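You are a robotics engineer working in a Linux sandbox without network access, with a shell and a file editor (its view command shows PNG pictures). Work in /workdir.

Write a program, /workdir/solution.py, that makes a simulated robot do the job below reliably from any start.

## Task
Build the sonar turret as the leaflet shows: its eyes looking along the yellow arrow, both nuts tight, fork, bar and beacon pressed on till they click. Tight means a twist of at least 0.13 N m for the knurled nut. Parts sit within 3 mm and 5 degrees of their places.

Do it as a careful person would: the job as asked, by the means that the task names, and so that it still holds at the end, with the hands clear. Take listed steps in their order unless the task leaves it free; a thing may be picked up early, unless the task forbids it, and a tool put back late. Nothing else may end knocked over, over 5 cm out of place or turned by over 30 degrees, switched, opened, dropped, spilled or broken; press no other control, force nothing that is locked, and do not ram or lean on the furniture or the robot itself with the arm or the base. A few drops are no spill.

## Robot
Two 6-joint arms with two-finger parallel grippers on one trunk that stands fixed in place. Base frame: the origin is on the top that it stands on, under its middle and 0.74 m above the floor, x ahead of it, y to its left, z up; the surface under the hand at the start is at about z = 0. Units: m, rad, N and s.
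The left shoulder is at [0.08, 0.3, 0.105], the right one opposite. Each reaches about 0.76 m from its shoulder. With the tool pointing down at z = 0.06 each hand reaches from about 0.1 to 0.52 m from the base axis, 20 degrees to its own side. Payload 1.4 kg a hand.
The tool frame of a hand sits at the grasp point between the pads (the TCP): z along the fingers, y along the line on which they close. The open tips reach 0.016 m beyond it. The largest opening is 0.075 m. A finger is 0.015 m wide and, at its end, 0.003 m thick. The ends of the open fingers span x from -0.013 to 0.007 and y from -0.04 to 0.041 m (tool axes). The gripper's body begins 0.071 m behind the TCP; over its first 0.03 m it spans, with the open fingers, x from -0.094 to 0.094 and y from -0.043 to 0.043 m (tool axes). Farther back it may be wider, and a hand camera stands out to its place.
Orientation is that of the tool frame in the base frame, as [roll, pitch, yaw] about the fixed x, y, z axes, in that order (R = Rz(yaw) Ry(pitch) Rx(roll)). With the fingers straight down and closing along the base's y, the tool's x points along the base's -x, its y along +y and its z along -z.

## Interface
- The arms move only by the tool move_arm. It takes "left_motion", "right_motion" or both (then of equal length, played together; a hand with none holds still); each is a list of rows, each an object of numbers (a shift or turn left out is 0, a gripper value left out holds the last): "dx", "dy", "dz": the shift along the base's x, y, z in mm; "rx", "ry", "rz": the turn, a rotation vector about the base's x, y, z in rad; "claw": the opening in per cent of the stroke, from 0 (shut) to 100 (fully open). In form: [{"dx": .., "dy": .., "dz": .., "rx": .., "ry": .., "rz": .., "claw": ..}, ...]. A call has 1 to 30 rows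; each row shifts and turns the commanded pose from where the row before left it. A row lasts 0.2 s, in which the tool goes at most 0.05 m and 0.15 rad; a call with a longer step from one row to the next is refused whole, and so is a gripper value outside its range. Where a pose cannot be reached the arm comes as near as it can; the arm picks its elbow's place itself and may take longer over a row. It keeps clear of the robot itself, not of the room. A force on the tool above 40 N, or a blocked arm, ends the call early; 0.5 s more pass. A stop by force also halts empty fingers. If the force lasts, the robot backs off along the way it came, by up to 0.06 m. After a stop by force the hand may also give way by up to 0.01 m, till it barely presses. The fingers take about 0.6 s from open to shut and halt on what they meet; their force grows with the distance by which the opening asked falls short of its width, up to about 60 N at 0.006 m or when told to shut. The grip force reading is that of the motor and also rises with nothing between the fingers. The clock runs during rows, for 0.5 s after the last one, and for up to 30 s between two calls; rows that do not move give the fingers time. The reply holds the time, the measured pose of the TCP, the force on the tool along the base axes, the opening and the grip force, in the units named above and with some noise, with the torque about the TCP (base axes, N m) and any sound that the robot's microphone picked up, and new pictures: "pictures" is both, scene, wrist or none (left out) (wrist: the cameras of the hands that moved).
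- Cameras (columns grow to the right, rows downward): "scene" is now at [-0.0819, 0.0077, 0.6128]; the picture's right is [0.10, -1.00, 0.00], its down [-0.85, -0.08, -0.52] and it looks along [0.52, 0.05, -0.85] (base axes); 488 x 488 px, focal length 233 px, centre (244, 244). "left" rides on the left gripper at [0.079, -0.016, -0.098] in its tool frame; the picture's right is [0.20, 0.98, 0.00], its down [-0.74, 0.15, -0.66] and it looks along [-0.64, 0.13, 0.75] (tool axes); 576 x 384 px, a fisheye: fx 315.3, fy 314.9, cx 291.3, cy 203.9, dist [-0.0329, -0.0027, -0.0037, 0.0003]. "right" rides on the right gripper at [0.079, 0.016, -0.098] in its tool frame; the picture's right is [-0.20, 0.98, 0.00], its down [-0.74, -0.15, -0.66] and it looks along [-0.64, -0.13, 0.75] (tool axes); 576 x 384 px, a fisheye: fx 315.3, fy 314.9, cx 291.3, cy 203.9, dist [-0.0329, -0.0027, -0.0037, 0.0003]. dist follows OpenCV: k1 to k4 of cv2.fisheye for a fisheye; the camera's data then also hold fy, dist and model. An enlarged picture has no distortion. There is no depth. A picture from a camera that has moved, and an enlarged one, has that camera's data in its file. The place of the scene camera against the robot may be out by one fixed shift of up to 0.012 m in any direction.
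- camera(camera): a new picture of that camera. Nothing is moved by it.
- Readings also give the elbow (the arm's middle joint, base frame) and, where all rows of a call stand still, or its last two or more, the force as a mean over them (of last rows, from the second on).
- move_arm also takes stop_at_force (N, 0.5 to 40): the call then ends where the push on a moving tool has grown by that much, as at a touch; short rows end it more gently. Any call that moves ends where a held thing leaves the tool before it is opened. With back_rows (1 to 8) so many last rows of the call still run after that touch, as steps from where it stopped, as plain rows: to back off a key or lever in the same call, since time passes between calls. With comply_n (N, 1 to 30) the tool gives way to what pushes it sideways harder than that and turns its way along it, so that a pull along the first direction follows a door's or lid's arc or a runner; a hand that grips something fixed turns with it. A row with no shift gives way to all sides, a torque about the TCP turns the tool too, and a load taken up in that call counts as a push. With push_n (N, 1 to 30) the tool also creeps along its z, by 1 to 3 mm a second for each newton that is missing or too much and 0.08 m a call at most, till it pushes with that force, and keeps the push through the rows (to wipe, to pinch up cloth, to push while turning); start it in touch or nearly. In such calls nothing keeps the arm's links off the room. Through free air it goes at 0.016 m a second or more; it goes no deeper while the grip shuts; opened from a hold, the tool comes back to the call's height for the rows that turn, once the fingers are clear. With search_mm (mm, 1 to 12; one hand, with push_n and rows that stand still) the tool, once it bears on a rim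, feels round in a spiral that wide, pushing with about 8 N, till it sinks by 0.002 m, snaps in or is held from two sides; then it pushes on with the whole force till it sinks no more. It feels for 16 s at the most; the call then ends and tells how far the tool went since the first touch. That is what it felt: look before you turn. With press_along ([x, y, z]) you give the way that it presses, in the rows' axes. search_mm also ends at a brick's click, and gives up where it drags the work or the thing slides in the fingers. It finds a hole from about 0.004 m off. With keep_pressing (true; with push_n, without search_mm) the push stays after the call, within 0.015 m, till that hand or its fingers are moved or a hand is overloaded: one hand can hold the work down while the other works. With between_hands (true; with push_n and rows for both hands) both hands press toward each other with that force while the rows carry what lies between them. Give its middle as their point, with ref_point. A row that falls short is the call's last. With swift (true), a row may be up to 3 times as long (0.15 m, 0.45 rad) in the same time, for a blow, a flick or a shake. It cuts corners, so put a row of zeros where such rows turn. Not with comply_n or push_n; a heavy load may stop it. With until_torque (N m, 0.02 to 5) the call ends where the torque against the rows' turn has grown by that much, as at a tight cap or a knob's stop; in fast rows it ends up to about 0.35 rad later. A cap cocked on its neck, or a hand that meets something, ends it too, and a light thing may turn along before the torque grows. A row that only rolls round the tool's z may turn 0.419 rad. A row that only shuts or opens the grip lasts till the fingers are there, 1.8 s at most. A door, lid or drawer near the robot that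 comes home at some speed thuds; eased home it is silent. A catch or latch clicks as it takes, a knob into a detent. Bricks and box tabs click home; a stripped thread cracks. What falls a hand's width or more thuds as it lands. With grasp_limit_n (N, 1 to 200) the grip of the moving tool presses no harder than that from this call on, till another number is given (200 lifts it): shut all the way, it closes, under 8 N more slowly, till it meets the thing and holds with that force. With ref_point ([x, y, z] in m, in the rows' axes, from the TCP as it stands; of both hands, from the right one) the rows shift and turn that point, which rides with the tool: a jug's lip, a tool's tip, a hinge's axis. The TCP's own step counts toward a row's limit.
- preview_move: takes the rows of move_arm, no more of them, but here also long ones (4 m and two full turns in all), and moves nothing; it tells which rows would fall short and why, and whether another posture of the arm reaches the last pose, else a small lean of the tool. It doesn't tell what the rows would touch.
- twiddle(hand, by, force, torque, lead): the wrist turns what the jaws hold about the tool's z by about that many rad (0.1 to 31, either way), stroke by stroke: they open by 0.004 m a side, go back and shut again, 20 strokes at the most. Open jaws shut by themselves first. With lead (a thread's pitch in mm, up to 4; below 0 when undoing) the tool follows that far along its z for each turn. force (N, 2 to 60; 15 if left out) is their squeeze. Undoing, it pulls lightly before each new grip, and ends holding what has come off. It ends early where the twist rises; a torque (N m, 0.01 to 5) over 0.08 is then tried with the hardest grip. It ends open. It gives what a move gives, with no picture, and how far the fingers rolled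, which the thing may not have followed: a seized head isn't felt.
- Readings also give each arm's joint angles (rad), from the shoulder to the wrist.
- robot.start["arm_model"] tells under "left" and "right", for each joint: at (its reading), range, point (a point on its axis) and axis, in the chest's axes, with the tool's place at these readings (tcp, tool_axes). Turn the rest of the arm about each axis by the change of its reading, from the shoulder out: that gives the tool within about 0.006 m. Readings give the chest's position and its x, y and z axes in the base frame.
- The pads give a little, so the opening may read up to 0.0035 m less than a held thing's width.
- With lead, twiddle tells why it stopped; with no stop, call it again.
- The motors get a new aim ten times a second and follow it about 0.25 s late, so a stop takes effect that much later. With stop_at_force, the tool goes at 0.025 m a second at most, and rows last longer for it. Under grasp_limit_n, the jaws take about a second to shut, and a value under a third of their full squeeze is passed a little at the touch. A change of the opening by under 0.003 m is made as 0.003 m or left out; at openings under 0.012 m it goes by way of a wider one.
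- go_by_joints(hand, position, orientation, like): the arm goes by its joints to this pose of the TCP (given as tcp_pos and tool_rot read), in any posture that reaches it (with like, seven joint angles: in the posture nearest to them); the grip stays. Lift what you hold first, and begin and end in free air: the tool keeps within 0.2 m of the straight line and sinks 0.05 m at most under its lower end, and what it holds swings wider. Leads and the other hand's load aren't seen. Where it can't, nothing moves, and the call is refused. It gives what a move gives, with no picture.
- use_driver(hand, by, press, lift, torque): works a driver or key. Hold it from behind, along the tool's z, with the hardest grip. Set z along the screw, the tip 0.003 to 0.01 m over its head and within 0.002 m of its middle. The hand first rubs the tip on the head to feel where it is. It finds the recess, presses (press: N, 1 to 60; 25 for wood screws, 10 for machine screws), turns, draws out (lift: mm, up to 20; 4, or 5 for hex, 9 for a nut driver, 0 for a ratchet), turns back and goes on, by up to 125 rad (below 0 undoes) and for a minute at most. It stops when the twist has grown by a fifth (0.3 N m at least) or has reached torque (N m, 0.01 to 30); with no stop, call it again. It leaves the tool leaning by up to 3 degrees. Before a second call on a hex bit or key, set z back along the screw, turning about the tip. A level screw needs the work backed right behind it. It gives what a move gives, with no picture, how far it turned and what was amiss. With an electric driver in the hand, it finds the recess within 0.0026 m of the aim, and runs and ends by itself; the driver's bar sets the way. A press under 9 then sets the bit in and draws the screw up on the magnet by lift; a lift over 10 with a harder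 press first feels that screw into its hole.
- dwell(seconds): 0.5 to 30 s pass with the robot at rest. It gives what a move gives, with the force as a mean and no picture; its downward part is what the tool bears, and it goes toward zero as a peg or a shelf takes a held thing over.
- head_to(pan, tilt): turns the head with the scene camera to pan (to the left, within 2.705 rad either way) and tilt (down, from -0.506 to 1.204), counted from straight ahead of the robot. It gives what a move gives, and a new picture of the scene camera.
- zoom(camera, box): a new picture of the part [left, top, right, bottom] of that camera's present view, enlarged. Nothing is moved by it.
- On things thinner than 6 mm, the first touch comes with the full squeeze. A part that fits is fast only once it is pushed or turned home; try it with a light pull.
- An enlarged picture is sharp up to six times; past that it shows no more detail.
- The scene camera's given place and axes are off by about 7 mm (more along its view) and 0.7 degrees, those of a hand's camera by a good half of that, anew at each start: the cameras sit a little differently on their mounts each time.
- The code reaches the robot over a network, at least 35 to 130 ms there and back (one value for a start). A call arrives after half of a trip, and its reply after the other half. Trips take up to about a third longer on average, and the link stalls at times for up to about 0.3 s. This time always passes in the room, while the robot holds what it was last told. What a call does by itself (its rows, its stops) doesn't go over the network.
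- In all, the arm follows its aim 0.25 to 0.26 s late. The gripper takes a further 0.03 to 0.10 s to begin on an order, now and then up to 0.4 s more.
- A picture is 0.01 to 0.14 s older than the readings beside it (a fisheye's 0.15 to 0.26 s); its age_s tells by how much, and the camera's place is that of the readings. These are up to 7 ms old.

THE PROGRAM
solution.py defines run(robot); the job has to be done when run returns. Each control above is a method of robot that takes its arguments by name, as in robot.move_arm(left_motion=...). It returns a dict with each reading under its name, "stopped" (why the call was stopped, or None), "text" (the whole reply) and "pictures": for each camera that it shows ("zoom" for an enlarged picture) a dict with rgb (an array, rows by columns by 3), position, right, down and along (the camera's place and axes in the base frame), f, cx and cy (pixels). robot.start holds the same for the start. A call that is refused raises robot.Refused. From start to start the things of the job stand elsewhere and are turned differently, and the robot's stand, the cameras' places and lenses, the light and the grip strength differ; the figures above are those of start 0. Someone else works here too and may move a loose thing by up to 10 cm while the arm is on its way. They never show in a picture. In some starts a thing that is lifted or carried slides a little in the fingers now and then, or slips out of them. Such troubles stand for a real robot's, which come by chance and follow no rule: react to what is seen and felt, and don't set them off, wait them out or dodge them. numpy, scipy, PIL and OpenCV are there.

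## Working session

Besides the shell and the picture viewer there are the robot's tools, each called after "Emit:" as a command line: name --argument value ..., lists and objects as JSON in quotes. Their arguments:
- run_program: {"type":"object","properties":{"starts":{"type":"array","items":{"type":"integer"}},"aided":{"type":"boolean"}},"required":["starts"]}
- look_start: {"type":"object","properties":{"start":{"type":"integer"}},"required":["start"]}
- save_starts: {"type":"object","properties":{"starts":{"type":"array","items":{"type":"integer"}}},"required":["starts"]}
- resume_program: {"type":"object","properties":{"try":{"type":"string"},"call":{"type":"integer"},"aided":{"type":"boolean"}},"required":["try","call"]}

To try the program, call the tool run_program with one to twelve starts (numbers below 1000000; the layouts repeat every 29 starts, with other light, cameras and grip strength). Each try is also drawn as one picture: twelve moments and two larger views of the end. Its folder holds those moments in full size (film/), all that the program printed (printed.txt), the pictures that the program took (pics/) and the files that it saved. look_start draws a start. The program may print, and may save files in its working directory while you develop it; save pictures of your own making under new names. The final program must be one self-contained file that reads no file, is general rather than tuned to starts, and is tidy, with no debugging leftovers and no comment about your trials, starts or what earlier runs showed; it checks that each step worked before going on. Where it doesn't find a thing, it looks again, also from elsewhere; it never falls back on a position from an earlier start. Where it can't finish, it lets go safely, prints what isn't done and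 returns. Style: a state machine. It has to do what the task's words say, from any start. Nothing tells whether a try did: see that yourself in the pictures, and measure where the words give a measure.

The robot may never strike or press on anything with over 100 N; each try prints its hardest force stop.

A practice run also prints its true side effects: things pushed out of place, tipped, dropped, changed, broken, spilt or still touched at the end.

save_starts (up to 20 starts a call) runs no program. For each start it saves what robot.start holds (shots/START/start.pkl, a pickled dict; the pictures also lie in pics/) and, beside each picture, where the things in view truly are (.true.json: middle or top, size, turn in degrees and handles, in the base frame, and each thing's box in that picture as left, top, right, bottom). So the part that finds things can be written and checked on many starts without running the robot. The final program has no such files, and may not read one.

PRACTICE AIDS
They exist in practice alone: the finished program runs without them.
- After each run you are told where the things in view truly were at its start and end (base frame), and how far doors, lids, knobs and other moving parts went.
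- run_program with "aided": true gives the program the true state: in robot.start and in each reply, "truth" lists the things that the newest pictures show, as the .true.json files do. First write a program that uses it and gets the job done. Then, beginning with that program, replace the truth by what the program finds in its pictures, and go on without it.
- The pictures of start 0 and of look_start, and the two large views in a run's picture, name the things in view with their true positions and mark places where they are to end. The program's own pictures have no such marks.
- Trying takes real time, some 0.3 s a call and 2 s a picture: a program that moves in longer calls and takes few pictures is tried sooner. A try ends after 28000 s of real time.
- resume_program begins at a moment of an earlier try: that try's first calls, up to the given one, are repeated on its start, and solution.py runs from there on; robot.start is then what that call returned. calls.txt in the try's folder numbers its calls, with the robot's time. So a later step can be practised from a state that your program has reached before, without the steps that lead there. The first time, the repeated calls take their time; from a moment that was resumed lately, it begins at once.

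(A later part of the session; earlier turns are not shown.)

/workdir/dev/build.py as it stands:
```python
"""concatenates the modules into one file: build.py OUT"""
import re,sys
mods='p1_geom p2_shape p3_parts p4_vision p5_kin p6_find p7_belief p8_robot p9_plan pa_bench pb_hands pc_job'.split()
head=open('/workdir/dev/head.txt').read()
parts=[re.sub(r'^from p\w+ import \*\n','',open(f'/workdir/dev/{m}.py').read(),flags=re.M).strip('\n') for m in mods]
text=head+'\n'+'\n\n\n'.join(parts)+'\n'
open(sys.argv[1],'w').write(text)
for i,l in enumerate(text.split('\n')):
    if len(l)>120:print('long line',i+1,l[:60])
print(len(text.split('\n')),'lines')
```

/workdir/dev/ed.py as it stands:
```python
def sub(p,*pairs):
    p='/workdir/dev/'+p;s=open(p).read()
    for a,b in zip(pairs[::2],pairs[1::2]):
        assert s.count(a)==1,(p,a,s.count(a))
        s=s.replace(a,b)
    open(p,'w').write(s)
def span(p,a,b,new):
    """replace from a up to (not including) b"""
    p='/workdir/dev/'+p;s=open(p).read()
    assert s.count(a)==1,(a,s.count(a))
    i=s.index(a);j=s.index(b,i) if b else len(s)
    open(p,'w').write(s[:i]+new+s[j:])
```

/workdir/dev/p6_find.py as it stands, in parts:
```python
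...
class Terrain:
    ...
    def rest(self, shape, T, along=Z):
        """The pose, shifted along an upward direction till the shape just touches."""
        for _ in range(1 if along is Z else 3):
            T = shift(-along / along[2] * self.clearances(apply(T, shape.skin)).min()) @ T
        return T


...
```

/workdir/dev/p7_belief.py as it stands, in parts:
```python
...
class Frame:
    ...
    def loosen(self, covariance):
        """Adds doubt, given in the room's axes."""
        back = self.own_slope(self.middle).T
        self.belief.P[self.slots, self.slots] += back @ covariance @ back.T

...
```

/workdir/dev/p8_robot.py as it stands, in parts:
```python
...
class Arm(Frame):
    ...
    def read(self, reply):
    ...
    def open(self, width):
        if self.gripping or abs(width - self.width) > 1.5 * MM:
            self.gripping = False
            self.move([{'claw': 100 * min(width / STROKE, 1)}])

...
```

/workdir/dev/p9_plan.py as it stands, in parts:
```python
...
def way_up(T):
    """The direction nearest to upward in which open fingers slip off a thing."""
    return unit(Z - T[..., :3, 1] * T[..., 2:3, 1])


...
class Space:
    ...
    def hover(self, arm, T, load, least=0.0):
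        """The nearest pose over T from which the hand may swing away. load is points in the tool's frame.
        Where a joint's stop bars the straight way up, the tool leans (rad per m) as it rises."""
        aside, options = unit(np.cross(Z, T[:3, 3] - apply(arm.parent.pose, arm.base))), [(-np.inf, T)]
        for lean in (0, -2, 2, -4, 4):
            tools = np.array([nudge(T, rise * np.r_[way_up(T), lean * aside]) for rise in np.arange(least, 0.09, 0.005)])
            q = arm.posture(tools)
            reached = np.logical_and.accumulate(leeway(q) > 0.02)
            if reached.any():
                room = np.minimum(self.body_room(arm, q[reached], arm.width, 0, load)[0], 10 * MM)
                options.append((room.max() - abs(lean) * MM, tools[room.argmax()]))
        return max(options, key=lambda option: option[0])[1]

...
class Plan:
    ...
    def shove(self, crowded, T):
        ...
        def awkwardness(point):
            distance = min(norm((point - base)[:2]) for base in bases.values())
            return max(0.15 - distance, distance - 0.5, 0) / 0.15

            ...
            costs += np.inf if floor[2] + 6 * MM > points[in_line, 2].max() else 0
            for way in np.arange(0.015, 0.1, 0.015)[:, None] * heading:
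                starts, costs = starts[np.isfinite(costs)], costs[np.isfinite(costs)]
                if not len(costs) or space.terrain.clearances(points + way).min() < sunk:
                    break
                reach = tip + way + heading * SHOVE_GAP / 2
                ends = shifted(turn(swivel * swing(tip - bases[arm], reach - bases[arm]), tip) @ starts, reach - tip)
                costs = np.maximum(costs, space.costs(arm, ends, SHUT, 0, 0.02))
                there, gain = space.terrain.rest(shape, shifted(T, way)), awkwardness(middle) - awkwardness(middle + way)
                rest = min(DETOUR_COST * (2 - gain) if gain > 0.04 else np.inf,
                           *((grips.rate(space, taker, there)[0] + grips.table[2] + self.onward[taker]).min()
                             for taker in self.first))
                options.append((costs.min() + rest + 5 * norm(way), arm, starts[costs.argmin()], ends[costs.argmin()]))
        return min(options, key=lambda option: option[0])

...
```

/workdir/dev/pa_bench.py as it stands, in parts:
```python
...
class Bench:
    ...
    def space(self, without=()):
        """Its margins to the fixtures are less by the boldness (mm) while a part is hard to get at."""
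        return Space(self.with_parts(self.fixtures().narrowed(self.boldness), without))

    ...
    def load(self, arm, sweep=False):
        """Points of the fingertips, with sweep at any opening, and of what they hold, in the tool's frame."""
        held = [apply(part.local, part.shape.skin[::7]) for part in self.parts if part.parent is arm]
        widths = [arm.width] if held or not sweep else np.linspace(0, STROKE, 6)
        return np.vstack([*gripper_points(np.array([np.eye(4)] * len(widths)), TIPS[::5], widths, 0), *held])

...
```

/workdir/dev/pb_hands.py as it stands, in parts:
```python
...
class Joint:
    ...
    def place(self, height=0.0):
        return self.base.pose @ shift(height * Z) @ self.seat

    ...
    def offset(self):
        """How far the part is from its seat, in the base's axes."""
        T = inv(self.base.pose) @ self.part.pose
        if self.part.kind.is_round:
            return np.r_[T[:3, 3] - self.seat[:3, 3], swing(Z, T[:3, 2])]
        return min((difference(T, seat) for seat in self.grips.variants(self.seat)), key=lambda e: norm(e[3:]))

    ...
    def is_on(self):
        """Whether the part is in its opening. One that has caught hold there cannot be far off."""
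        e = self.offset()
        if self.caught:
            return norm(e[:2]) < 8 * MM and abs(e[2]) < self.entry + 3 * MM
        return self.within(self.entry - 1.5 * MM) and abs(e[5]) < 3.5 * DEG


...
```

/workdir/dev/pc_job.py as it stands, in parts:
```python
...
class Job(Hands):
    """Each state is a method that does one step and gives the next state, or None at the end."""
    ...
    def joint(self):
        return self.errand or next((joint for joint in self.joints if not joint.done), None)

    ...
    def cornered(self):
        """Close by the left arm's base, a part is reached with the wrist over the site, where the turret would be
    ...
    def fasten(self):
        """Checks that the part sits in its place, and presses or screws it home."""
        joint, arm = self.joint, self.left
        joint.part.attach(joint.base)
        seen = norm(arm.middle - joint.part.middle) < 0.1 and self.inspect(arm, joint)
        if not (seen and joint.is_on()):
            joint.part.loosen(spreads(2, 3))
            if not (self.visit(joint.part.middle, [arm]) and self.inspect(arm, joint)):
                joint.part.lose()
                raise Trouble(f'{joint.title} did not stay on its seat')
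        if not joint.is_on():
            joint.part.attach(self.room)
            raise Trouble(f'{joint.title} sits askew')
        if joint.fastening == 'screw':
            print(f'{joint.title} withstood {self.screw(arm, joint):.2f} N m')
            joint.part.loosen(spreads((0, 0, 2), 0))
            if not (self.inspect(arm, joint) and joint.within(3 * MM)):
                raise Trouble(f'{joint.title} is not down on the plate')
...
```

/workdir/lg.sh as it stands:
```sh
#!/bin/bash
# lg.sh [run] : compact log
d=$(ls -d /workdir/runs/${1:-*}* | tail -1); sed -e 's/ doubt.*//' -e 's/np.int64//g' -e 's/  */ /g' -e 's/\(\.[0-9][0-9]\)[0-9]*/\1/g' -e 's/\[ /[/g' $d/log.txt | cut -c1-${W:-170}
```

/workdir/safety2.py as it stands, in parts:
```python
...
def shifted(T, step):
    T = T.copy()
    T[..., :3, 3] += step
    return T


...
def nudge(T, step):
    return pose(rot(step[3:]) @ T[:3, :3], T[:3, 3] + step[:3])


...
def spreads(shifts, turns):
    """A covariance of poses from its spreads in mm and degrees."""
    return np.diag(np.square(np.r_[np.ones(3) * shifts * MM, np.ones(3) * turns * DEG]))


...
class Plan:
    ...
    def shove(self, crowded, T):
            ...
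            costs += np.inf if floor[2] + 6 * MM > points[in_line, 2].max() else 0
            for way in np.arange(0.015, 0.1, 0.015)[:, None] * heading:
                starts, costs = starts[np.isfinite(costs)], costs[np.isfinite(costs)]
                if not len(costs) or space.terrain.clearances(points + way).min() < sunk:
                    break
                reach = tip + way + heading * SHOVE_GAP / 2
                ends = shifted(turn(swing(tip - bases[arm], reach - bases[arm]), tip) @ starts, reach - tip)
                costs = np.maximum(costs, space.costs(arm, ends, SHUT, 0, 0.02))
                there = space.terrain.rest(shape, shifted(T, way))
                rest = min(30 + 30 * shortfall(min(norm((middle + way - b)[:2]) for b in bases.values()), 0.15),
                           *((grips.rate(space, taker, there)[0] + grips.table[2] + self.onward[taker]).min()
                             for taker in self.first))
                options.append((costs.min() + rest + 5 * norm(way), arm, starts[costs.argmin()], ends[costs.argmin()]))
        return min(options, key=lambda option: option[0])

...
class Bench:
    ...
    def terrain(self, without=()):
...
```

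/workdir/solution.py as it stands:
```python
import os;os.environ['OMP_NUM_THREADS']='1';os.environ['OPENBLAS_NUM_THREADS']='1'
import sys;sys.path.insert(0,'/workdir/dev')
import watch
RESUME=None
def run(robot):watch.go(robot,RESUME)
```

Emit:
run_program --starts '[181,210,268,297]'

```text
start 181: the simulator could not run this start; take another

start 210: the program ran to its end; ended at 1082 s after 660 calls; force stops 0; side effects: none; picture: runs/070_start210/film.png
truly, at the start (base frame, m): turret foot middle [0.327, 0.287, 0.041], turned 10.0 degrees; blue pan servo middle [0.257, 0.528, 0.01], turned 34.0 degrees; clamp plate middle [0.292, 0.405, 0.025], turned -90.0 degrees; sonar sensor middle [0.129, 0.264, 0.008], turned -12.0 degrees; knurled nut middle [0.337, 0.202, 0.017], turned 20.0 degrees; sensor fork middle [0.125, 0.196, 0.01], turned 74.0 degrees; top bar middle [0.393, 0.406, 0.019], turned -91.0 degrees; red beacon middle [0.111, 0.054, 0.009], turned 21.0 degrees; leaflet middle [0.518, 0.245, 0.133], turned -90.0 degrees; turret parts board middle [0.287, 0.245, 0.013], turned -90.0 degrees
truly, at the end (base frame, m): turret foot middle [0.286, 0.283, 0.041], turned 0.0 degrees; blue pan servo middle [0.276, 0.284, 0.049], turned 0.0 degrees; clamp plate middle [0.276, 0.284, 0.057], turned 180.0 degrees; sonar sensor middle [0.285, 0.279, 0.093], turned 0.0 degrees; knurled nut middle [0.316, 0.283, 0.065], turned -32.0 degrees; knurled nut middle [0.236, 0.284, 0.065], turned -71.0 degrees; sensor fork middle [0.286, 0.284, 0.089], turned 0.0 degrees; top bar middle [0.286, 0.284, 0.116], turned 179.0 degrees; red beacon middle [0.286, 0.284, 0.133], turned -89.0 degrees
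the first nut withstood 0.36 N m
the second nut withstood 0.29 N m
The turret is built.

start 268: the program ran to its end; ended at 1418 s after 919 calls; force stops 0; side effects: none; picture: runs/070_start268/film.png
truly, at the start (base frame, m): turret foot middle [0.327, 0.287, 0.041], turned 10.0 degrees; blue pan servo middle [0.257, 0.528, 0.01], turned 34.0 degrees; clamp plate middle [0.292, 0.405, 0.025], turned -90.0 degrees; sonar sensor middle [0.129, 0.264, 0.008], turned -12.0 degrees; knurled nut middle [0.337, 0.202, 0.017], turned 20.0 degrees; sensor fork middle [0.125, 0.196, 0.01], turned 74.0 degrees; top bar middle [0.393, 0.406, 0.019], turned -91.0 degrees; red beacon middle [0.111, 0.054, 0.009], turned 21.0 degrees; leaflet middle [0.518, 0.245, 0.133], turned -90.0 degrees; turret parts board middle [0.287, 0.245, 0.013], turned -90.0 degrees
truly, at the end (base frame, m): turret foot middle [0.282, 0.271, 0.041], turned 14.0 degrees; blue pan servo middle [0.272, 0.268, 0.049], turned 14.0 degrees; clamp plate middle [0.272, 0.269, 0.057], turned -166.0 degrees; sonar sensor middle [0.109, 0.215, 0.008], turned -89.0 degrees; knurled nut middle [0.311, 0.278, 0.065], turned -28.0 degrees; knurled nut middle [0.234, 0.259, 0.065], turned -35.0 degrees; sensor fork middle [0.282, 0.271, 0.089], turned 14.0 degrees; top bar middle [0.393, 0.406, 0.019], turned -92.0 degrees; red beacon middle [0.111, 0.054, 0.009], turned 21.0 degrees
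fetch: the fingers do not get round the sensor
dislodge: there is no way to take the sensor
dislodge: there is no way to take the sensor
dislodge: there is no way to take the sensor
dislodge: there is no way to take the sensor
dislodge: there is no way to take the sensor
dislodge: there is no way to take the sensor
dislodge: there is no way to take the sensor
dislodge: there is no way to take the sensor
dislodge: there is no way to take the sensor
dislodge: there is no way to take the sensor
dislodge: there is no way to take the sensor
the first nut withstood 0.37 N m
dislodge: there is no way to take the sensor
dislodge: there is no way to take the sensor
dislodge: there is no way to take the sensor
dislodge: there is no way to take the sensor
the second nut withstood 0.33 N m
dislodge: there is no way to take the sensor
dislodge: there is no way to take the sensor
dislodge: there is no way to take the sensor
dislodge: there is no way to take the sensor
dislodge: there is no way to take the sensor
dislodge: there is no way to take the sensor
dislodge: there is no way to take the sensor
dislodge: there is no way to take the sensor
dislodge: there is no way to take the sensor
dislodge: there is no way to take the sensor
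dislodge: there is no way to take the sensor
dislodge: there is no way to take the sensor
dislodge: there is no way to take the sensor
Not done: the sensor, the bar, the beacon.

start 297: the program ran to its end; ended at 2273 s after 1304 calls; force stops 0; side effects: none; picture: runs/070_start297/film.png
truly, at the start (base frame, m): turret foot middle [0.327, 0.287, 0.041], turned 10.0 degrees; blue pan servo middle [0.257, 0.528, 0.01], turned 34.0 degrees; clamp plate middle [0.292, 0.405, 0.025], turned -90.0 degrees; sonar sensor middle [0.129, 0.264, 0.008], turned -12.0 degrees; knurled nut middle [0.337, 0.202, 0.017], turned 20.0 degrees; sensor fork middle [0.125, 0.196, 0.01], turned 74.0 degrees; top bar middle [0.393, 0.406, 0.019], turned -91.0 degrees; red beacon middle [0.111, 0.054, 0.009], turned 21.0 degrees; leaflet middle [0.518, 0.245, 0.133], turned -90.0 degrees; turret parts board middle [0.287, 0.245, 0.013], turned -90.0 degrees
truly, at the end (base frame, m): turret foot middle [0.285, 0.273, 0.041], turned 14.0 degrees; blue pan servo middle [0.275, 0.27, 0.049], turned 15.0 degrees; clamp plate middle [0.276, 0.27, 0.057], turned -165.0 degrees; sonar sensor middle [0.286, 0.268, 0.093], turned 14.0 degrees; knurled nut middle [0.314, 0.28, 0.065], turned -48.0 degrees; sensor fork middle [0.285, 0.273, 0.089], turned 14.0 degrees; top bar middle [0.393, 0.406, 0.019], turned -92.0 degrees; red beacon middle [0.111, 0.054, 0.009], turned 21.0 degrees
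fetch: the left arm fell short
fetch: the fingers do not get round the sensor
fetch: the fingers do not get round the sensor
the first nut withstood 0.36 N m
the second nut withstood 0.37 N m
fasten: the sensor sits askew
search: the sensor is nowhere to be seen
search: no free way for the left arm
search: no free way for the left arm
search: no free way for the left arm
search: the left arm fell short
search: no free way for the left arm
Not done: the sensor, the bar, the beacon.
```

```bash
cd /workdir; python dev/build.py /workdir/solution.py; wc -l solution.py; python -m pyflakes solution.py 2>&1 | head; awk 'length>120{print FILENAME": "FNR": "length}' solution.py; head -30 solution.py; grep -n "open(\|pickle\|workdir" solution.py | grep -v "arm.open\|def open"; ls -lt --time-style=full-iso runs | head -6; W=150 ./lg.sh 070_start297 | grep -v 'twist' | grep -B28 -A10 'sits askew' | cut -c1-150
```

```text
long line 1276             tools = np.array([nudge(T, rise * np.r_[way_up(T
long line 1478                 there, gain = space.terrain.rest(shape, shif
2422 lines
2421 solution.py
python3.13: No module named pyflakes
solution.py: 1276: 121
solution.py: 1478: 121
"""Builds the sonar turret: servo, plate, two nuts, fork, sensor, bar and beacon, in the leaflet's order.

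The parts are found by fitting models of them to the cameras' pictures, and a Kalman filter joins all
sightings with the errors of the arms. The job itself is the state machine Job, at the end of the file.
"""

import collections
import copy
import functools
import itertools

import cv2
import numpy as np
from scipy.linalg import block_diag
from scipy.spatial import ConvexHull
from scipy.spatial.transform import Rotation

MM = 0.001
DEG = np.pi / 180
X, Y, Z = np.eye(3)


# ---------------------------------------------------------------- rigid motions

def rot(vector):
    return cv2.Rodrigues(np.asarray(vector, float))[0]


def rotvec(R):
    return Rotation.from_matrix(R[:3, :3]).as_rotvec()
total 572
drwxr-xr-x 5 agent agent 4096 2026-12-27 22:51:24.682361543 +0000 070_start297
drwxr-xr-x 5 agent agent 4096 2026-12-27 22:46:19.262350380 +0000 070_start268
drwxr-xr-x 5 agent agent 4096 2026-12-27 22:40:47.270338246 +0000 070_start210
drwxr-xr-x 5 agent agent 4096 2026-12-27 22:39:46.190336014 +0000 070_start181
drwxr-xr-x 5 agent agent 4096 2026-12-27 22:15:39.090283123 +0000 068_start239
[654] identify sensor True [373. 154. 24.] up[0.01 1. -0. ] yaw -91
[656] see sensor 0.88 e [-0.34 0.77 0.23 0.02 -0.2 0.09]
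[659] shut 45.2/46.0
[661] == deliver the sensor t=1095 cpu=88
[662] see sensor 0.87 e [-0.23 -0.04 0.26 0.52 -0.29 -0.45]
[664] see servo 0.00 e [0. 0. 0. 0. 0. 0.]
[664] see fork 0.84 e [-0.64 -1.82 0.82 0.63 0.47 0.08]
[664] == insert the sensor t=1102 cpu=88
[664] offer toolz [0.19 -0.67 -0.71] q [0.6 -0.06 0.53 1.44 -0.71 -1.15]
[666] see servo 0.00 e [0. 0. 0. 0. 0. 0.]
[666] see fork 0.87 e [-0.06 -1.04 0.44 0.68 0.31 -0.18]
[666] see sensor 0.81 e [0.02 -0.01 -0.1 -0.07 0.58 -0.09]
[666] inspect True [0.08 1.3 36.81 -0.09 0.09 0.28]
[669] wiggle [-1.01 0.34 21.16 0.41 -0.35 -0.27]
[670] see servo 0.00 e [0. 0. 0. 0. 0. 0.]
[670] see fork 0.84 e [-0.86 0.62 0.29 0.53 0.22 -0.19]
[670] see sensor 0.80 e [-0.02 0. -0.06 -0.03 0.22 -0.04]
[670] inspect True [-0.36 -0.31 21.44 0.05 -0.31 -0.16]
[671] wiggle [-0.99 -0.03 16.65 -0.21 0.22 0.11]
[674] == fasten the sensor t=1119 cpu=89
[675] see servo 0.00 e [0. 0. 0. 0. 0. 0.]
[675] see fork 0.86 e [-0.72 -0.7 1.16 -0.11 0.12 0.16]
[675] see sensor 0.86 e [-2.1 8.85 -25.24 -1.29 -0.98 -0.27]
[675] inspect True [0.06 8.35 -25.65 -1.48 -0.64 -0.24]
[677] see servo 0.85 e [-0.47 1.21 -0.16 -0.27 -0.2 0.47]
[677] see fork 0.77 e [0.03 -0.12 0.24 -0.61 -0.42 0.02]
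[677] see sensor 0.65 e [-0.06 -0.99 2.44 -3.33 -1.66 -0.1 ]
[677] inspect True [0.49 6.59 -23.92 -4.91 -1.4 -0.28]
[677] PRINT fasten: the sensor sits askew
[677] == recover the sensor t=1125 cpu=90
[679] == fetch the sensor t=1127 cpu=90
[679] plan inf left (0, 0) toolz [0.05 -0.06 -1. ] stops 108
[679] == dislodge the sensor t=1127 cpu=92
[681] see sensor 0.64 e [-2.73 -0.51 0.61 42.4 -173.87 14.73]
[682] find sensor NOT FOUND
[682] find sensor NOT FOUND
[682] identify sensor False [295. 259. 55.] up[0.04 -0.08 1. ] yaw 14
[682] == search the sensor t=1130 cpu=92
[689] find sensor NOT FOUND
```

```bash
cd /workdir/dev; cat > /tmp/e.py <<'E'
from ed import *
sub('pc_job.py',"""        if not (seen and joint.is_on()):
            joint.part.loosen(spreads(2, 3))
""","""        if not (seen and joint.is_on()):
            if joint.offset()[2] < -6 * MM:
                joint.part.put(joint.base, joint.place(), spreads(0, 0))
            joint.part.loosen(spreads(2, 3))
""")
sub('p9_plan.py',"""            tools = np.array([nudge(T, rise * np.r_[way_up(T), lean * aside]) for rise in np.arange(least, 0.09, 0.005)])
""","""            way = np.r_[way_up(T), lean * aside]
            tools = np.array([nudge(T, rise * way) for rise in np.arange(least, 0.09, 0.005)])
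""","""                there, gain = space.terrain.rest(shape, shifted(T, way)), awkwardness(middle) - awkwardness(middle + way)
""","""                there = space.terrain.rest(shape, shifted(T, way))
                gain = awkwardness(middle) - awkwardness(middle + way)
""")
E
PYTHONPATH=. python /tmp/e.py; cd ..; python dev/build.py /workdir/solution.py; cp solution.py safety3.py; cd /tmp; OMP_NUM_THREADS=1 python - <<'E'
import ast,re,builtins,importlib.util,pickle
src=open('/workdir/solution.py').read();t=ast.parse(src)
spec=importlib.util.spec_from_file_location('s','/workdir/solution.py');m=importlib.util.module_from_spec(spec);spec.loader.exec_module(m)
loads={n.id for n in ast.walk(t) if isinstance(n,ast.Name) and isinstance(n.ctx,ast.Load)}
stores={n.id for n in ast.walk(t) if isinstance(n,ast.Name) and isinstance(n.ctx,ast.Store)}|{n.arg for n in ast.walk(t) if isinstance(n,ast.arg)}|{n.name for n in ast.walk(t) if isinstance(n,(ast.FunctionDef,ast.ClassDef,ast.ExceptHandler))}
print('undefined',loads-stores-set(dir(m))-set(dir(builtins)))
defs=[n.name for n in ast.walk(t) if isinstance(n,(ast.FunctionDef,ast.ClassDef))]+[k for k in dir(m) if not k.startswith('_')]
print('unused',sorted({d for d in defs if len(re.findall(r'\b'+d+r'\b',src))<2}))
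class R:
    Refused=Exception;start=pickle.load(open('/workdir/shots/181/start.pkl','rb'))
print(m.Job(R()).cornered())
E
```

```text
2426 lines
undefined set()
unused ['__call__']
None
```

Emit:
run_program --starts '[1000,1001,1002,1003]'

```text
start 1000: the program ran to its end; ended at 989 s after 593 calls; force stops 0; side effects: none; picture: runs/071_start1000/film.png
truly, at the start (base frame, m): turret foot middle [0.231, 0.192, 0.036], turned 71.0 degrees; blue pan servo middle [0.159, -0.026, 0.034], turned 53.0 degrees; clamp plate middle [0.454, 0.186, 0.025], turned -134.0 degrees; sonar sensor middle [0.148, 0.104, 0.011], turned 106.0 degrees; knurled nut middle [0.326, 0.013, 0.017], turned -83.0 degrees; sensor fork middle [0.121, 0.044, 0.017], turned -64.0 degrees; top bar middle [0.43, 0.075, 0.019], turned -111.0 degrees; red beacon middle [0.23, -0.076, 0.02], turned 156.0 degrees; turret parts board middle [0.34, 0.075, 0.013], turned -134.0 degrees; leaflet middle [0.507, -0.086, 0.133], turned -134.0 degrees; teal club t-shirt middle [0.695, 0.439, 0.043], its own corners (two of the hem, then the upper outer ends) [[0.779, 0.532, 0.009], [0.692, 0.413, 0.002], [0.69, 0.582, 0.003], [0.797, 0.453, 0.001]], the middle of its top edge [0.583, 0.367, 0.011], 13% lying open
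truly, at the end (base frame, m): turret foot middle [0.315, 0.345, 0.03], turned -150.0 degrees; blue pan servo middle [0.323, 0.35, 0.038], turned -149.0 degrees; clamp plate middle [0.323, 0.35, 0.046], turned -149.0 degrees; sonar sensor middle [0.312, 0.349, 0.082], turned -149.0 degrees; knurled nut middle [0.358, 0.371, 0.054], turned 14.0 degrees; knurled nut middle [0.289, 0.33, 0.054], turned -88.0 degrees; sensor fork middle [0.314, 0.345, 0.078], turned 31.0 degrees; top bar middle [0.314, 0.345, 0.105], turned 31.0 degrees; red beacon middle [0.314, 0.345, 0.122], turned -131.0 degrees
the first nut withstood 0.32 N m
the second nut withstood 0.32 N m
fasten: something is between the left fingers
The turret is built.

start 1001: the program ran to its end; ended at 990 s after 585 calls; force stops 0; side effects: none; picture: runs/071_start1001/film.png
truly, at the start (base frame, m): turret foot middle [0.309, 0.108, 0.041], turned -135.0 degrees; blue pan servo middle [0.203, 0.181, 0.01], turned -116.0 degrees; clamp plate middle [0.458, 0.186, 0.025], turned -135.0 degrees; sonar sensor middle [0.142, 0.019, 0.022], turned 0.0 degrees; knurled nut middle [0.297, 0.201, 0.017], turned 17.0 degrees; knurled nut middle [0.52, 0.172, 0.017], turned 116.0 degrees; sensor fork middle [0.344, 0.301, 0.014], turned 145.0 degrees; top bar middle [0.137, 0.122, 0.008], turned -8.0 degrees; red beacon middle [0.319, -0.047, 0.02], turned -113.0 degrees; turret parts board middle [0.341, 0.077, 0.013], turned -135.0 degrees; leaflet middle [0.504, -0.087, 0.133], turned -135.0 degrees; teal club t-shirt middle [0.695, 0.439, 0.043], its own corners (two of the hem, then the upper outer ends) [[0.779, 0.532, 0.009], [0.692, 0.413, 0.002], [0.69, 0.582, 0.003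], [0.797, 0.453, 0.001]], the middle of its top edge [0.583, 0.367, 0.011], 13% lying open
truly, at the end (base frame, m): turret foot middle [0.309, 0.109, 0.041], turned -135.0 degrees; blue pan servo middle [0.316, 0.116, 0.049], turned -135.0 degrees; clamp plate middle [0.316, 0.117, 0.057], turned -135.0 degrees; sonar sensor middle [0.306, 0.112, 0.093], turned -134.0 degrees; knurled nut middle [0.345, 0.144, 0.065], turned -45.0 degrees; knurled nut middle [0.288, 0.087, 0.065], turned 27.0 degrees; sensor fork middle [0.309, 0.109, 0.089], turned 46.0 degrees; top bar middle [0.309, 0.109, 0.116], turned 46.0 degrees; red beacon middle [0.309, 0.109, 0.133], turned 163.0 degrees
the first nut withstood 0.25 N m
the second nut withstood 0.26 N m
The turret is built.

start 1002: the program ran to its end; ended at 945 s after 568 calls; force stops 0; side effects: none; picture: runs/071_start1002/film.png
truly, at the start (base frame, m): turret foot middle [0.306, 0.134, 0.041], turned -167.0 degrees; blue pan servo middle [0.625, 0.211, 0.023], turned 180.0 degrees; clamp plate middle [0.481, 0.195, 0.025], turned -135.0 degrees; sonar sensor middle [0.346, -0.01, 0.022], turned 40.0 degrees; knurled nut middle [0.267, 0.268, 0.006], turned 40.0 degrees; knurled nut middle [0.408, 0.27, 0.017], turned -5.0 degrees; sensor fork middle [0.219, -0.095, 0.023], turned 122.0 degrees; top bar middle [0.444, 0.219, 0.019], turned 43.0 degrees; red beacon middle [0.145, -0.104, 0.009], turned -146.0 degrees; turret parts board middle [0.364, 0.086, 0.013], turned -135.0 degrees; leaflet middle [0.527, -0.078, 0.133], turned -135.0 degrees; teal club t-shirt middle [0.695, 0.439, 0.043], its own corners (two of the hem, then the upper outer ends) [[0.779, 0.532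, 0.009], [0.692, 0.413, 0.002], [0.69, 0.582, 0.003], [0.797, 0.453, 0.001]], the middle of its top edge [0.583, 0.367, 0.011], 13% lying open
truly, at the end (base frame, m): turret foot middle [0.307, 0.135, 0.041], turned -166.0 degrees; blue pan servo middle [0.316, 0.138, 0.049], turned -166.0 degrees; clamp plate middle [0.317, 0.138, 0.057], turned -166.0 degrees; sonar sensor middle [0.305, 0.14, 0.093], turned -165.0 degrees; knurled nut middle [0.277, 0.128, 0.065], turned -37.0 degrees; knurled nut middle [0.355, 0.147, 0.065], turned -68.0 degrees; sensor fork middle [0.307, 0.135, 0.089], turned 15.0 degrees; top bar middle [0.307, 0.135, 0.116], turned 15.0 degrees; red beacon middle [0.307, 0.135, 0.133], turned -174.0 degrees
the first nut withstood 0.26 N m
the second nut withstood 0.31 N m
fasten: something is between the left fingers
The turret is built.

start 1003: the program ran to its end; ended at 918 s after 551 calls; force stops 0; side effects: none; picture: runs/071_start1003/film.png
truly, at the start (base frame, m): turret foot middle [0.286, 0.062, 0.041], turned -124.0 degrees; blue pan servo middle [0.159, 0.131, 0.023], turned 139.0 degrees; clamp plate middle [0.459, 0.166, 0.025], turned -136.0 degrees; sonar sensor middle [0.136, -0.118, 0.011], turned 111.0 degrees; knurled nut middle [0.372, 0.168, 0.017], turned -45.0 degrees; knurled nut middle [0.358, -0.022, 0.017], turned -79.0 degrees; sensor fork middle [0.262, 0.243, 0.007], turned 109.0 degrees; top bar middle [0.313, -0.059, 0.019], turned -159.0 degrees; red beacon middle [0.146, 0.104, 0.009], turned -24.0 degrees; turret parts board middle [0.34, 0.058, 0.013], turned -136.0 degrees; leaflet middle [0.502, -0.108, 0.133], turned -136.0 degrees; teal club t-shirt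 middle [0.695, 0.439, 0.043], its own corners (two of the hem, then the upper outer ends) [[0.779, 0.532, 0.009], [0.692, 0.413, 0.002], [0.69, 0.582, 0.003], [0.797, 0.453, 0.001]], the middle of its top edge [0.583, 0.367, 0.011], 13% lying open
truly, at the end (base frame, m): turret foot middle [0.287, 0.062, 0.041], turned -125.0 degrees; blue pan servo middle [0.292, 0.071, 0.049], turned -124.0 degrees; clamp plate middle [0.292, 0.071, 0.057], turned 56.0 degrees; sonar sensor middle [0.283, 0.066, 0.093], turned -124.0 degrees; knurled nut middle [0.315, 0.104, 0.065], turned -115.0 degrees; knurled nut middle [0.269, 0.038, 0.065], turned -136.0 degrees; sensor fork middle [0.287, 0.063, 0.089], turned 56.0 degrees; top bar middle [0.287, 0.063, 0.116], turned 56.0 degrees; red beacon middle [0.287, 0.063, 0.133], turned -14.0 degrees
the first nut withstood 0.33 N m
the second nut withstood 0.36 N m
fasten: something is between the left fingers
fasten: something is between the left fingers
The turret is built.
```

```bash
cd /workdir/runs; for d in 071_start100*; do echo $d $(stat -c '%y' $d/solution.py $d/film.png | cut -c12-19); done; tail -75 071_start1003/calls.txt | cut -c1-110 | awk '{printf "%s | ", $0}' | cut -c1-2600; echo; grep -h "q \[" 070_start210/motion.txt | grep ' n1 ' | tail -14 | sed 's/q \[.*\] w/ w/' | cut -c1-70
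```

```text
071_start1000 06:18:52 00:00:00
071_start1001 06:18:52 00:00:00
071_start1002 06:18:50 00:00:00
071_start1003 06:18:52 00:00:00
477 811.3 s move_arm | 478 812.7 s move_arm | 479 814.0 s move_arm | 480 815.0 s move_arm | 481 815.1 s zoom | 482 822.2 s move_arm | 483 824.6 s move_arm | 484 824.7 s zoom | 485 825.8 s move_arm | 486 825.9 s zoom | 487 827.0 s move_arm | 488 828.0 s move_arm | 489 834.4 s move_arm | 490 834.5 s zoom | 491 836.2 s move_arm | 492 837.2 s move_arm | 493 838.7 s move_arm | 494 838.8 s zoom | 495 840.4 s move_arm | 496 844.4 s move_arm | 497 844.5 s zoom | 498 845.9 s move_arm | 499 847.9 s move_arm | 500 849.5 s move_arm | 501 850.9 s move_arm | 502 852.9 s move_arm | 503 854.1 s move_arm | 504 854.2 s zoom | 505 855.6 s move_arm | 506 860.6 s move_arm | 507 860.8 s zoom | 508 862.2 s move_arm | 509 862.3 s zoom | 510 863.5 s move_arm | 511 864.5 s move_arm | 512 865.5 s move_arm | 513 866.7 s move_arm | 514 868.0 s move_arm | 515 869.0 s move_arm | 516 869.2 s zoom | 517 875.3 s move_arm | 518 875.3 s zoom | 519 876.5 s move_arm | 520 876.6 s zoom | 521 877.8 s move_arm | 522 878.7 s move_arm | 523 885.1 s move_arm | 524 885.2 s zoom | 525 887.4 s move_arm | 526 888.4 s move_arm | 527 889.9 s move_arm | 528 890.0 s zoom | 529 891.6 s move_arm | 530 892.6 s move_arm | 531 893.6 s move_arm | 532 894.9 s move_arm | 533 894.9 s zoom | 534 896.7 s move_arm | 535 897.7 s move_arm | 536 898.6 s move_arm | 537 899.9 s move_arm | 538 900.0 s zoom | 539 900.2 s zoom | 540 900.6 s zoom | 541 902.2 s move_arm | 542 905.2 s move_arm | 543 905.2 s zoom | 544 906.6 s move_arm | 545 907.6 s move_arm | 546 909.6 s move_arm | 547 911.4 s move_arm | 548 913.2 s move_arm | 549 914.4 s move_arm | 550 914.5 s zoom | 551 918.2 s move_arm | 

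[551] l n1 t910.3  w57.7 F [-1.2, -0.1, -1.8] ["left joints allow a tu
[559] l n1 t922.5  w45.1 F [0.2, 0.0, 0.2] ["left joints allow a turn 
[567] l n1 t939.0  w53.3 F [0.0, -0.1, 1.1] ["left joints allow a turn
[570] l n1 t941.8  w58.5 F [-1.0, -0.1, -0.4] ["left joints allow a tu
[577] l n1 t953.0  w45.1 F [0.2, 0.0, -0.1] ["left joints allow a turn
[590] l n1 t978.2  w53.3 F [-1.8, 0.7, -0.1] ["left joints allow a tur
[594] l n1 t981.6  w29.2 F [0.0, 0.5, 0.0] ["left joints allow a turn 
[601] l n1 t993.2  w15.2 F [0.5, 0.2, -0.2] ["left joints allow a turn
[613] l n1 t1011.4  w22.9 F [-1.4, 0.2, -0.9] ["left joints allow a tu
[617] l n1 t1015.0  w26.3 F [0.0, 0.7, -0.5] ["left joints allow a tur
[627] l n1 t1029.7  w29.2 F [0.4, -0.7, -0.2] ["left joints allow a tu
[634] l n1 t1037.7  w16.6 F [0.3, -0.4, 0.3] ["left joints allow a tur
[647] l n1 t1060.1  w24.8 F [0.4, -0.1, 0.1] ["left joints allow a tur
[650] l n1 t1064.1  w2.6 F [0.0, -1.0, -0.8] ["left joints allow a tur
```

Emit:
run_program --starts '[1004,1005,1006,1007]'

```text
start 1004: the program ran to its end; ended at 955 s after 586 calls; force stops 0; side effects: none; picture: runs/072_start1004/film.png
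truly, at the start (base frame, m): turret foot middle [0.2, 0.175, 0.038], turned 179.0 degrees; blue pan servo middle [0.356, 0.122, 0.034], turned -157.0 degrees; clamp plate middle [0.352, 0.4, 0.025], turned -95.0 degrees; sonar sensor middle [0.316, 0.318, 0.022], turned 176.0 degrees; knurled nut middle [0.423, 0.479, 0.017], turned -158.0 degrees; knurled nut middle [0.216, 0.438, 0.017], turned 103.0 degrees; sensor fork middle [0.393, 0.278, 0.018], turned 55.0 degrees; top bar middle [0.175, 0.052, 0.017], turned 174.0 degrees; red beacon middle [0.39, 0.001, 0.02], turned -86.0 degrees; turret parts board middle [0.333, 0.241, 0.013], turned -95.0 degrees; leaflet middle [0.564, 0.221, 0.133], turned -95.0 degrees
truly, at the end (base frame, m): turret foot middle [0.277, 0.199, 0.041], turned -165.0 degrees; blue pan servo middle [0.287, 0.202, 0.049], turned -165.0 degrees; clamp plate middle [0.287, 0.202, 0.057], turned -165.0 degrees; sonar sensor middle [0.277, 0.204, 0.093], turned -165.0 degrees; knurled nut middle [0.248, 0.191, 0.065], turned 29.0 degrees; knurled nut middle [0.326, 0.212, 0.065], turned 34.0 degrees; sensor fork middle [0.277, 0.199, 0.089], turned 15.0 degrees; top bar middle [0.277, 0.199, 0.116], turned 15.0 degrees; red beacon middle [0.277, 0.199, 0.133], turned 102.0 degrees
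the first nut withstood 0.35 N m
the second nut withstood 0.35 N m
The turret is built.

start 1005: the program ran to its end; ended at 306 s after 138 calls; force stops 0; side effects: none; picture: runs/072_start1005/film.png
truly, at the start (base frame, m): turret foot middle [0.292, 0.257, 0.041], turned -94.0 degrees; blue pan servo middle [0.45, 0.538, 0.025], turned -101.0 degrees; clamp plate middle [0.353, 0.413, 0.025], turned -94.0 degrees; sonar sensor middle [0.182, 0.094, 0.016], turned 140.0 degrees; knurled nut middle [0.393, 0.172, 0.017], turned -118.0 degrees; knurled nut middle [0.398, 0.402, 0.017], turned -105.0 degrees; sensor fork middle [0.176, 0.197, 0.012], turned 72.0 degrees; top bar middle [0.43, 0.067, 0.019], turned -84.0 degrees; red beacon middle [0.222, 0.298, 0.02], turned -93.0 degrees; turret parts board middle [0.337, 0.254, 0.013], turned -94.0 degrees; leaflet middle [0.568, 0.238, 0.133], turned -94.0 degrees
truly, at the end (base frame, m): turret foot middle [0.318, 0.255, 0.041], turned 60.0 degrees; blue pan servo middle [0.45, 0.538, 0.025], turned -101.0 degrees; clamp plate middle [0.353, 0.413, 0.025], turned -94.0 degrees; sonar sensor middle [0.182, 0.094, 0.016], turned 140.0 degrees; knurled nut middle [0.393, 0.172, 0.017], turned -118.0 degrees; knurled nut middle [0.398, 0.402, 0.017], turned -105.0 degrees; sensor fork middle [0.176, 0.197, 0.012], turned 72.0 degrees; top bar middle [0.43, 0.067, 0.019], turned -84.0 degrees; red beacon middle [0.222, 0.298, 0.02], turned -93.0 degrees
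the servo cannot be brought into a fit grip
Not done: the servo, the plate, the first nut, the second nut, the fork, the sensor, the bar, the beacon.

start 1006: the program ran to its end; ended at 970 s after 565 calls; force stops 0; side effects: none; picture: runs/072_start1006/film.png
truly, at the start (base frame, m): turret foot middle [0.309, 0.108, 0.041], turned -135.0 degrees; blue pan servo middle [0.307, -0.013, 0.034], turned -121.0 degrees; clamp plate middle [0.458, 0.186, 0.025], turned -135.0 degrees; sonar sensor middle [0.137, 0.099, 0.008], turned 159.0 degrees; knurled nut middle [0.41, 0.288, 0.017], turned -85.0 degrees; knurled nut middle [0.233, 0.171, 0.008], turned -37.0 degrees; sensor fork middle [0.119, -0.027, 0.018], turned 97.0 degrees; top bar middle [0.317, 0.253, 0.017], turned -55.0 degrees; red beacon middle [0.186, 0.206, 0.009], turned 22.0 degrees; turret parts board middle [0.341, 0.077, 0.013], turned -135.0 degrees; leaflet middle [0.504, -0.087, 0.133], turned -135.0 degrees; teal club t-shirt middle [0.695, 0.439, 0.043], its own corners (two of the hem, then the upper outer ends) [[0.779, 0.532, 0.009], [0.692, 0.413, 0.002], [0.69, 0.582, 0.003], [0.797, 0.453, 0.001]], the middle of its top edge [0.583, 0.367, 0.011], 13% lying open
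truly, at the end (base frame, m): turret foot middle [0.309, 0.109, 0.041], turned -134.0 degrees; blue pan servo middle [0.316, 0.117, 0.049], turned -134.0 degrees; clamp plate middle [0.316, 0.117, 0.057], turned -134.0 degrees; sonar sensor middle [0.306, 0.113, 0.093], turned -134.0 degrees; knurled nut middle [0.289, 0.087, 0.065], turned 170.0 degrees; knurled nut middle [0.344, 0.145, 0.065], turned 174.0 degrees; sensor fork middle [0.309, 0.109, 0.089], turned 46.0 degrees; top bar middle [0.309, 0.109, 0.116], turned -134.0 degrees; red beacon middle [0.309, 0.109, 0.133], turned -32.0 degrees
the first nut withstood 0.38 N m
the second nut withstood 0.41 N m
fasten: something is between the left fingers
The turret is built.

start 1007: the program ran to its end; ended at 1036 s after 635 calls; force stops 0; side effects: none; picture: runs/072_start1007/film.png
truly, at the start (base frame, m): turret foot middle [0.279, 0.338, 0.035], turned -157.0 degrees; blue pan servo middle [0.615, 0.253, 0.014], turned -23.0 degrees; clamp plate middle [0.444, 0.256, 0.025], turned -136.0 degrees; sonar sensor middle [0.325, -0.005, 0.022], turned 44.0 degrees; knurled nut middle [0.482, 0.23, 0.017], turned -15.0 degrees; knurled nut middle [0.24, 0.228, 0.017], turned 35.0 degrees; sensor fork middle [0.145, 0.175, 0.016], turned 136.0 degrees; top bar middle [0.393, 0.153, 0.019], turned -148.0 degrees; red beacon middle [0.132, -0.057, 0.009], turned 101.0 degrees; turret parts board middle [0.326, 0.148, 0.013], turned -136.0 degrees; leaflet middle [0.487, -0.018, 0.133], turned -136.0 degrees; teal club t-shirt middle [0.66, 0.474, 0.043], its own corners (two of the hem, then the upper outer ends) [[0.743, 0.567, 0.009], [0.657, 0.449, 0.002], [0.654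, 0.618, 0.003], [0.762, 0.488, 0.001]], the middle of its top edge [0.548, 0.403, 0.011], 13% lying open
truly, at the end (base frame, m): turret foot middle [0.299, 0.425, 0.03], turned -153.0 degrees; blue pan servo middle [0.308, 0.429, 0.038], turned -153.0 degrees; clamp plate middle [0.308, 0.429, 0.046], turned -153.0 degrees; sonar sensor middle [0.297, 0.429, 0.082], turned -152.0 degrees; knurled nut middle [0.344, 0.447, 0.054], turned -37.0 degrees; knurled nut middle [0.273, 0.411, 0.054], turned 29.0 degrees; sensor fork middle [0.299, 0.425, 0.078], turned -152.0 degrees; top bar middle [0.299, 0.425, 0.105], turned -153.0 degrees; red beacon middle [0.299, 0.425, 0.122], turned -106.0 degrees
the first nut withstood 0.34 N m
the second nut withstood 0.34 N m
The turret is built.
```

```bash
cd /workdir; cmp solution.py runs/072_start1005/solution.py && echo "solution.py is the tested file"
```

```text
solution.py is the tested file
```

View /workdir/runs/072_start1005/film.png

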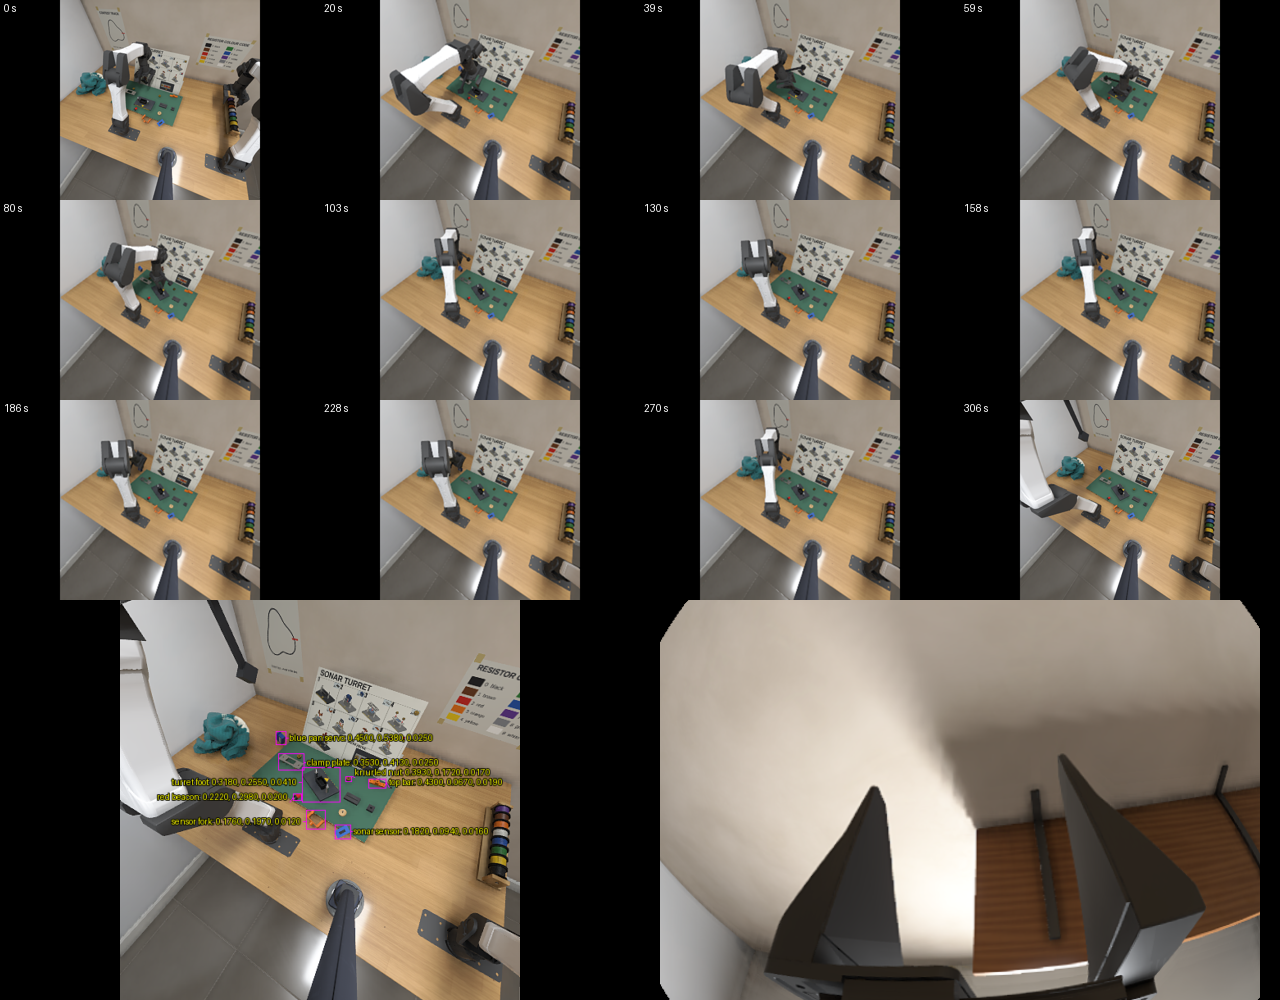

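View /workdir/runs/072_start1006/film.png

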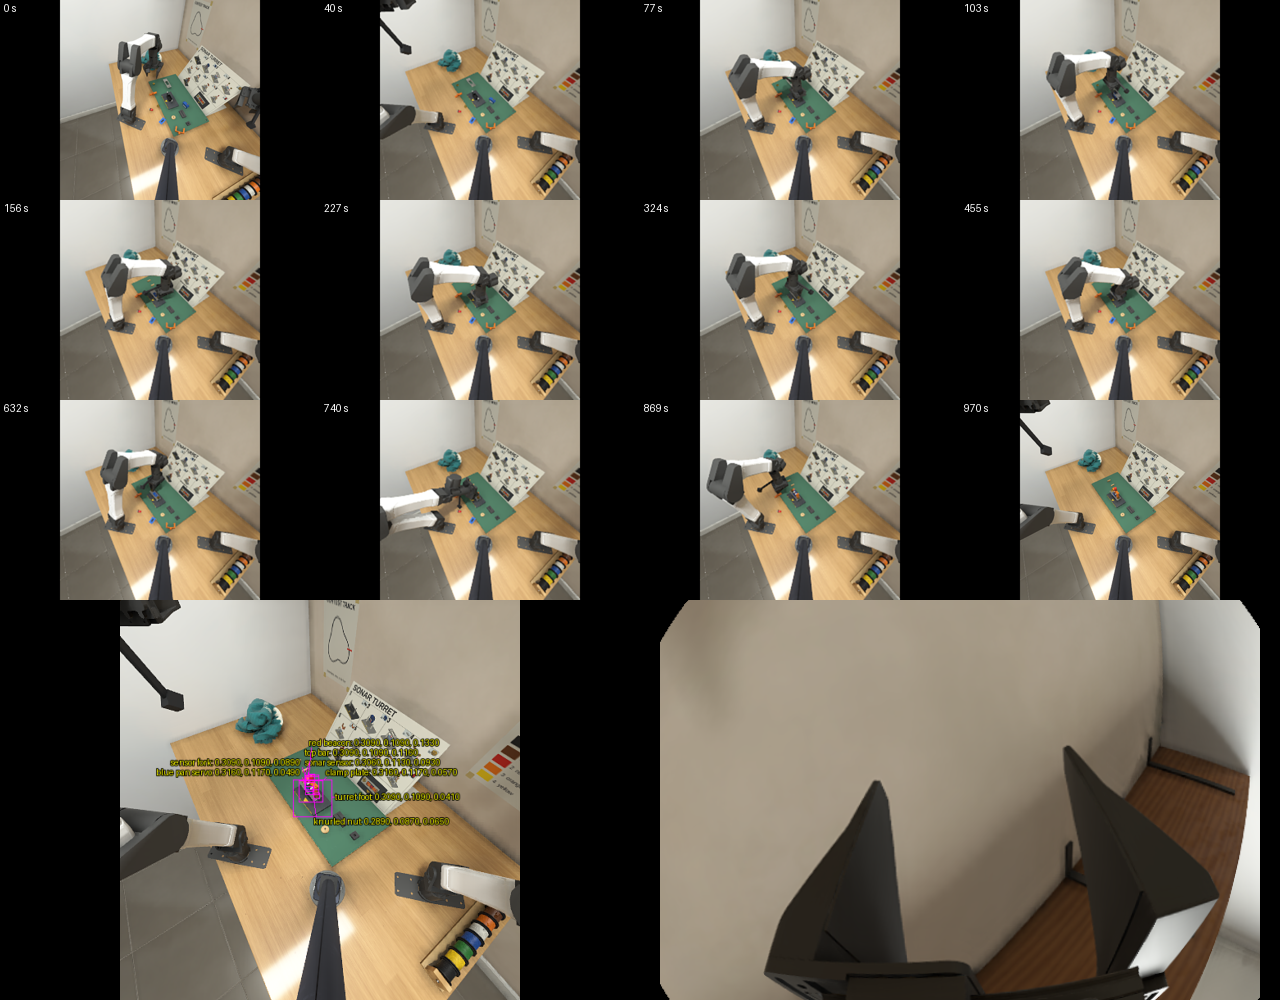

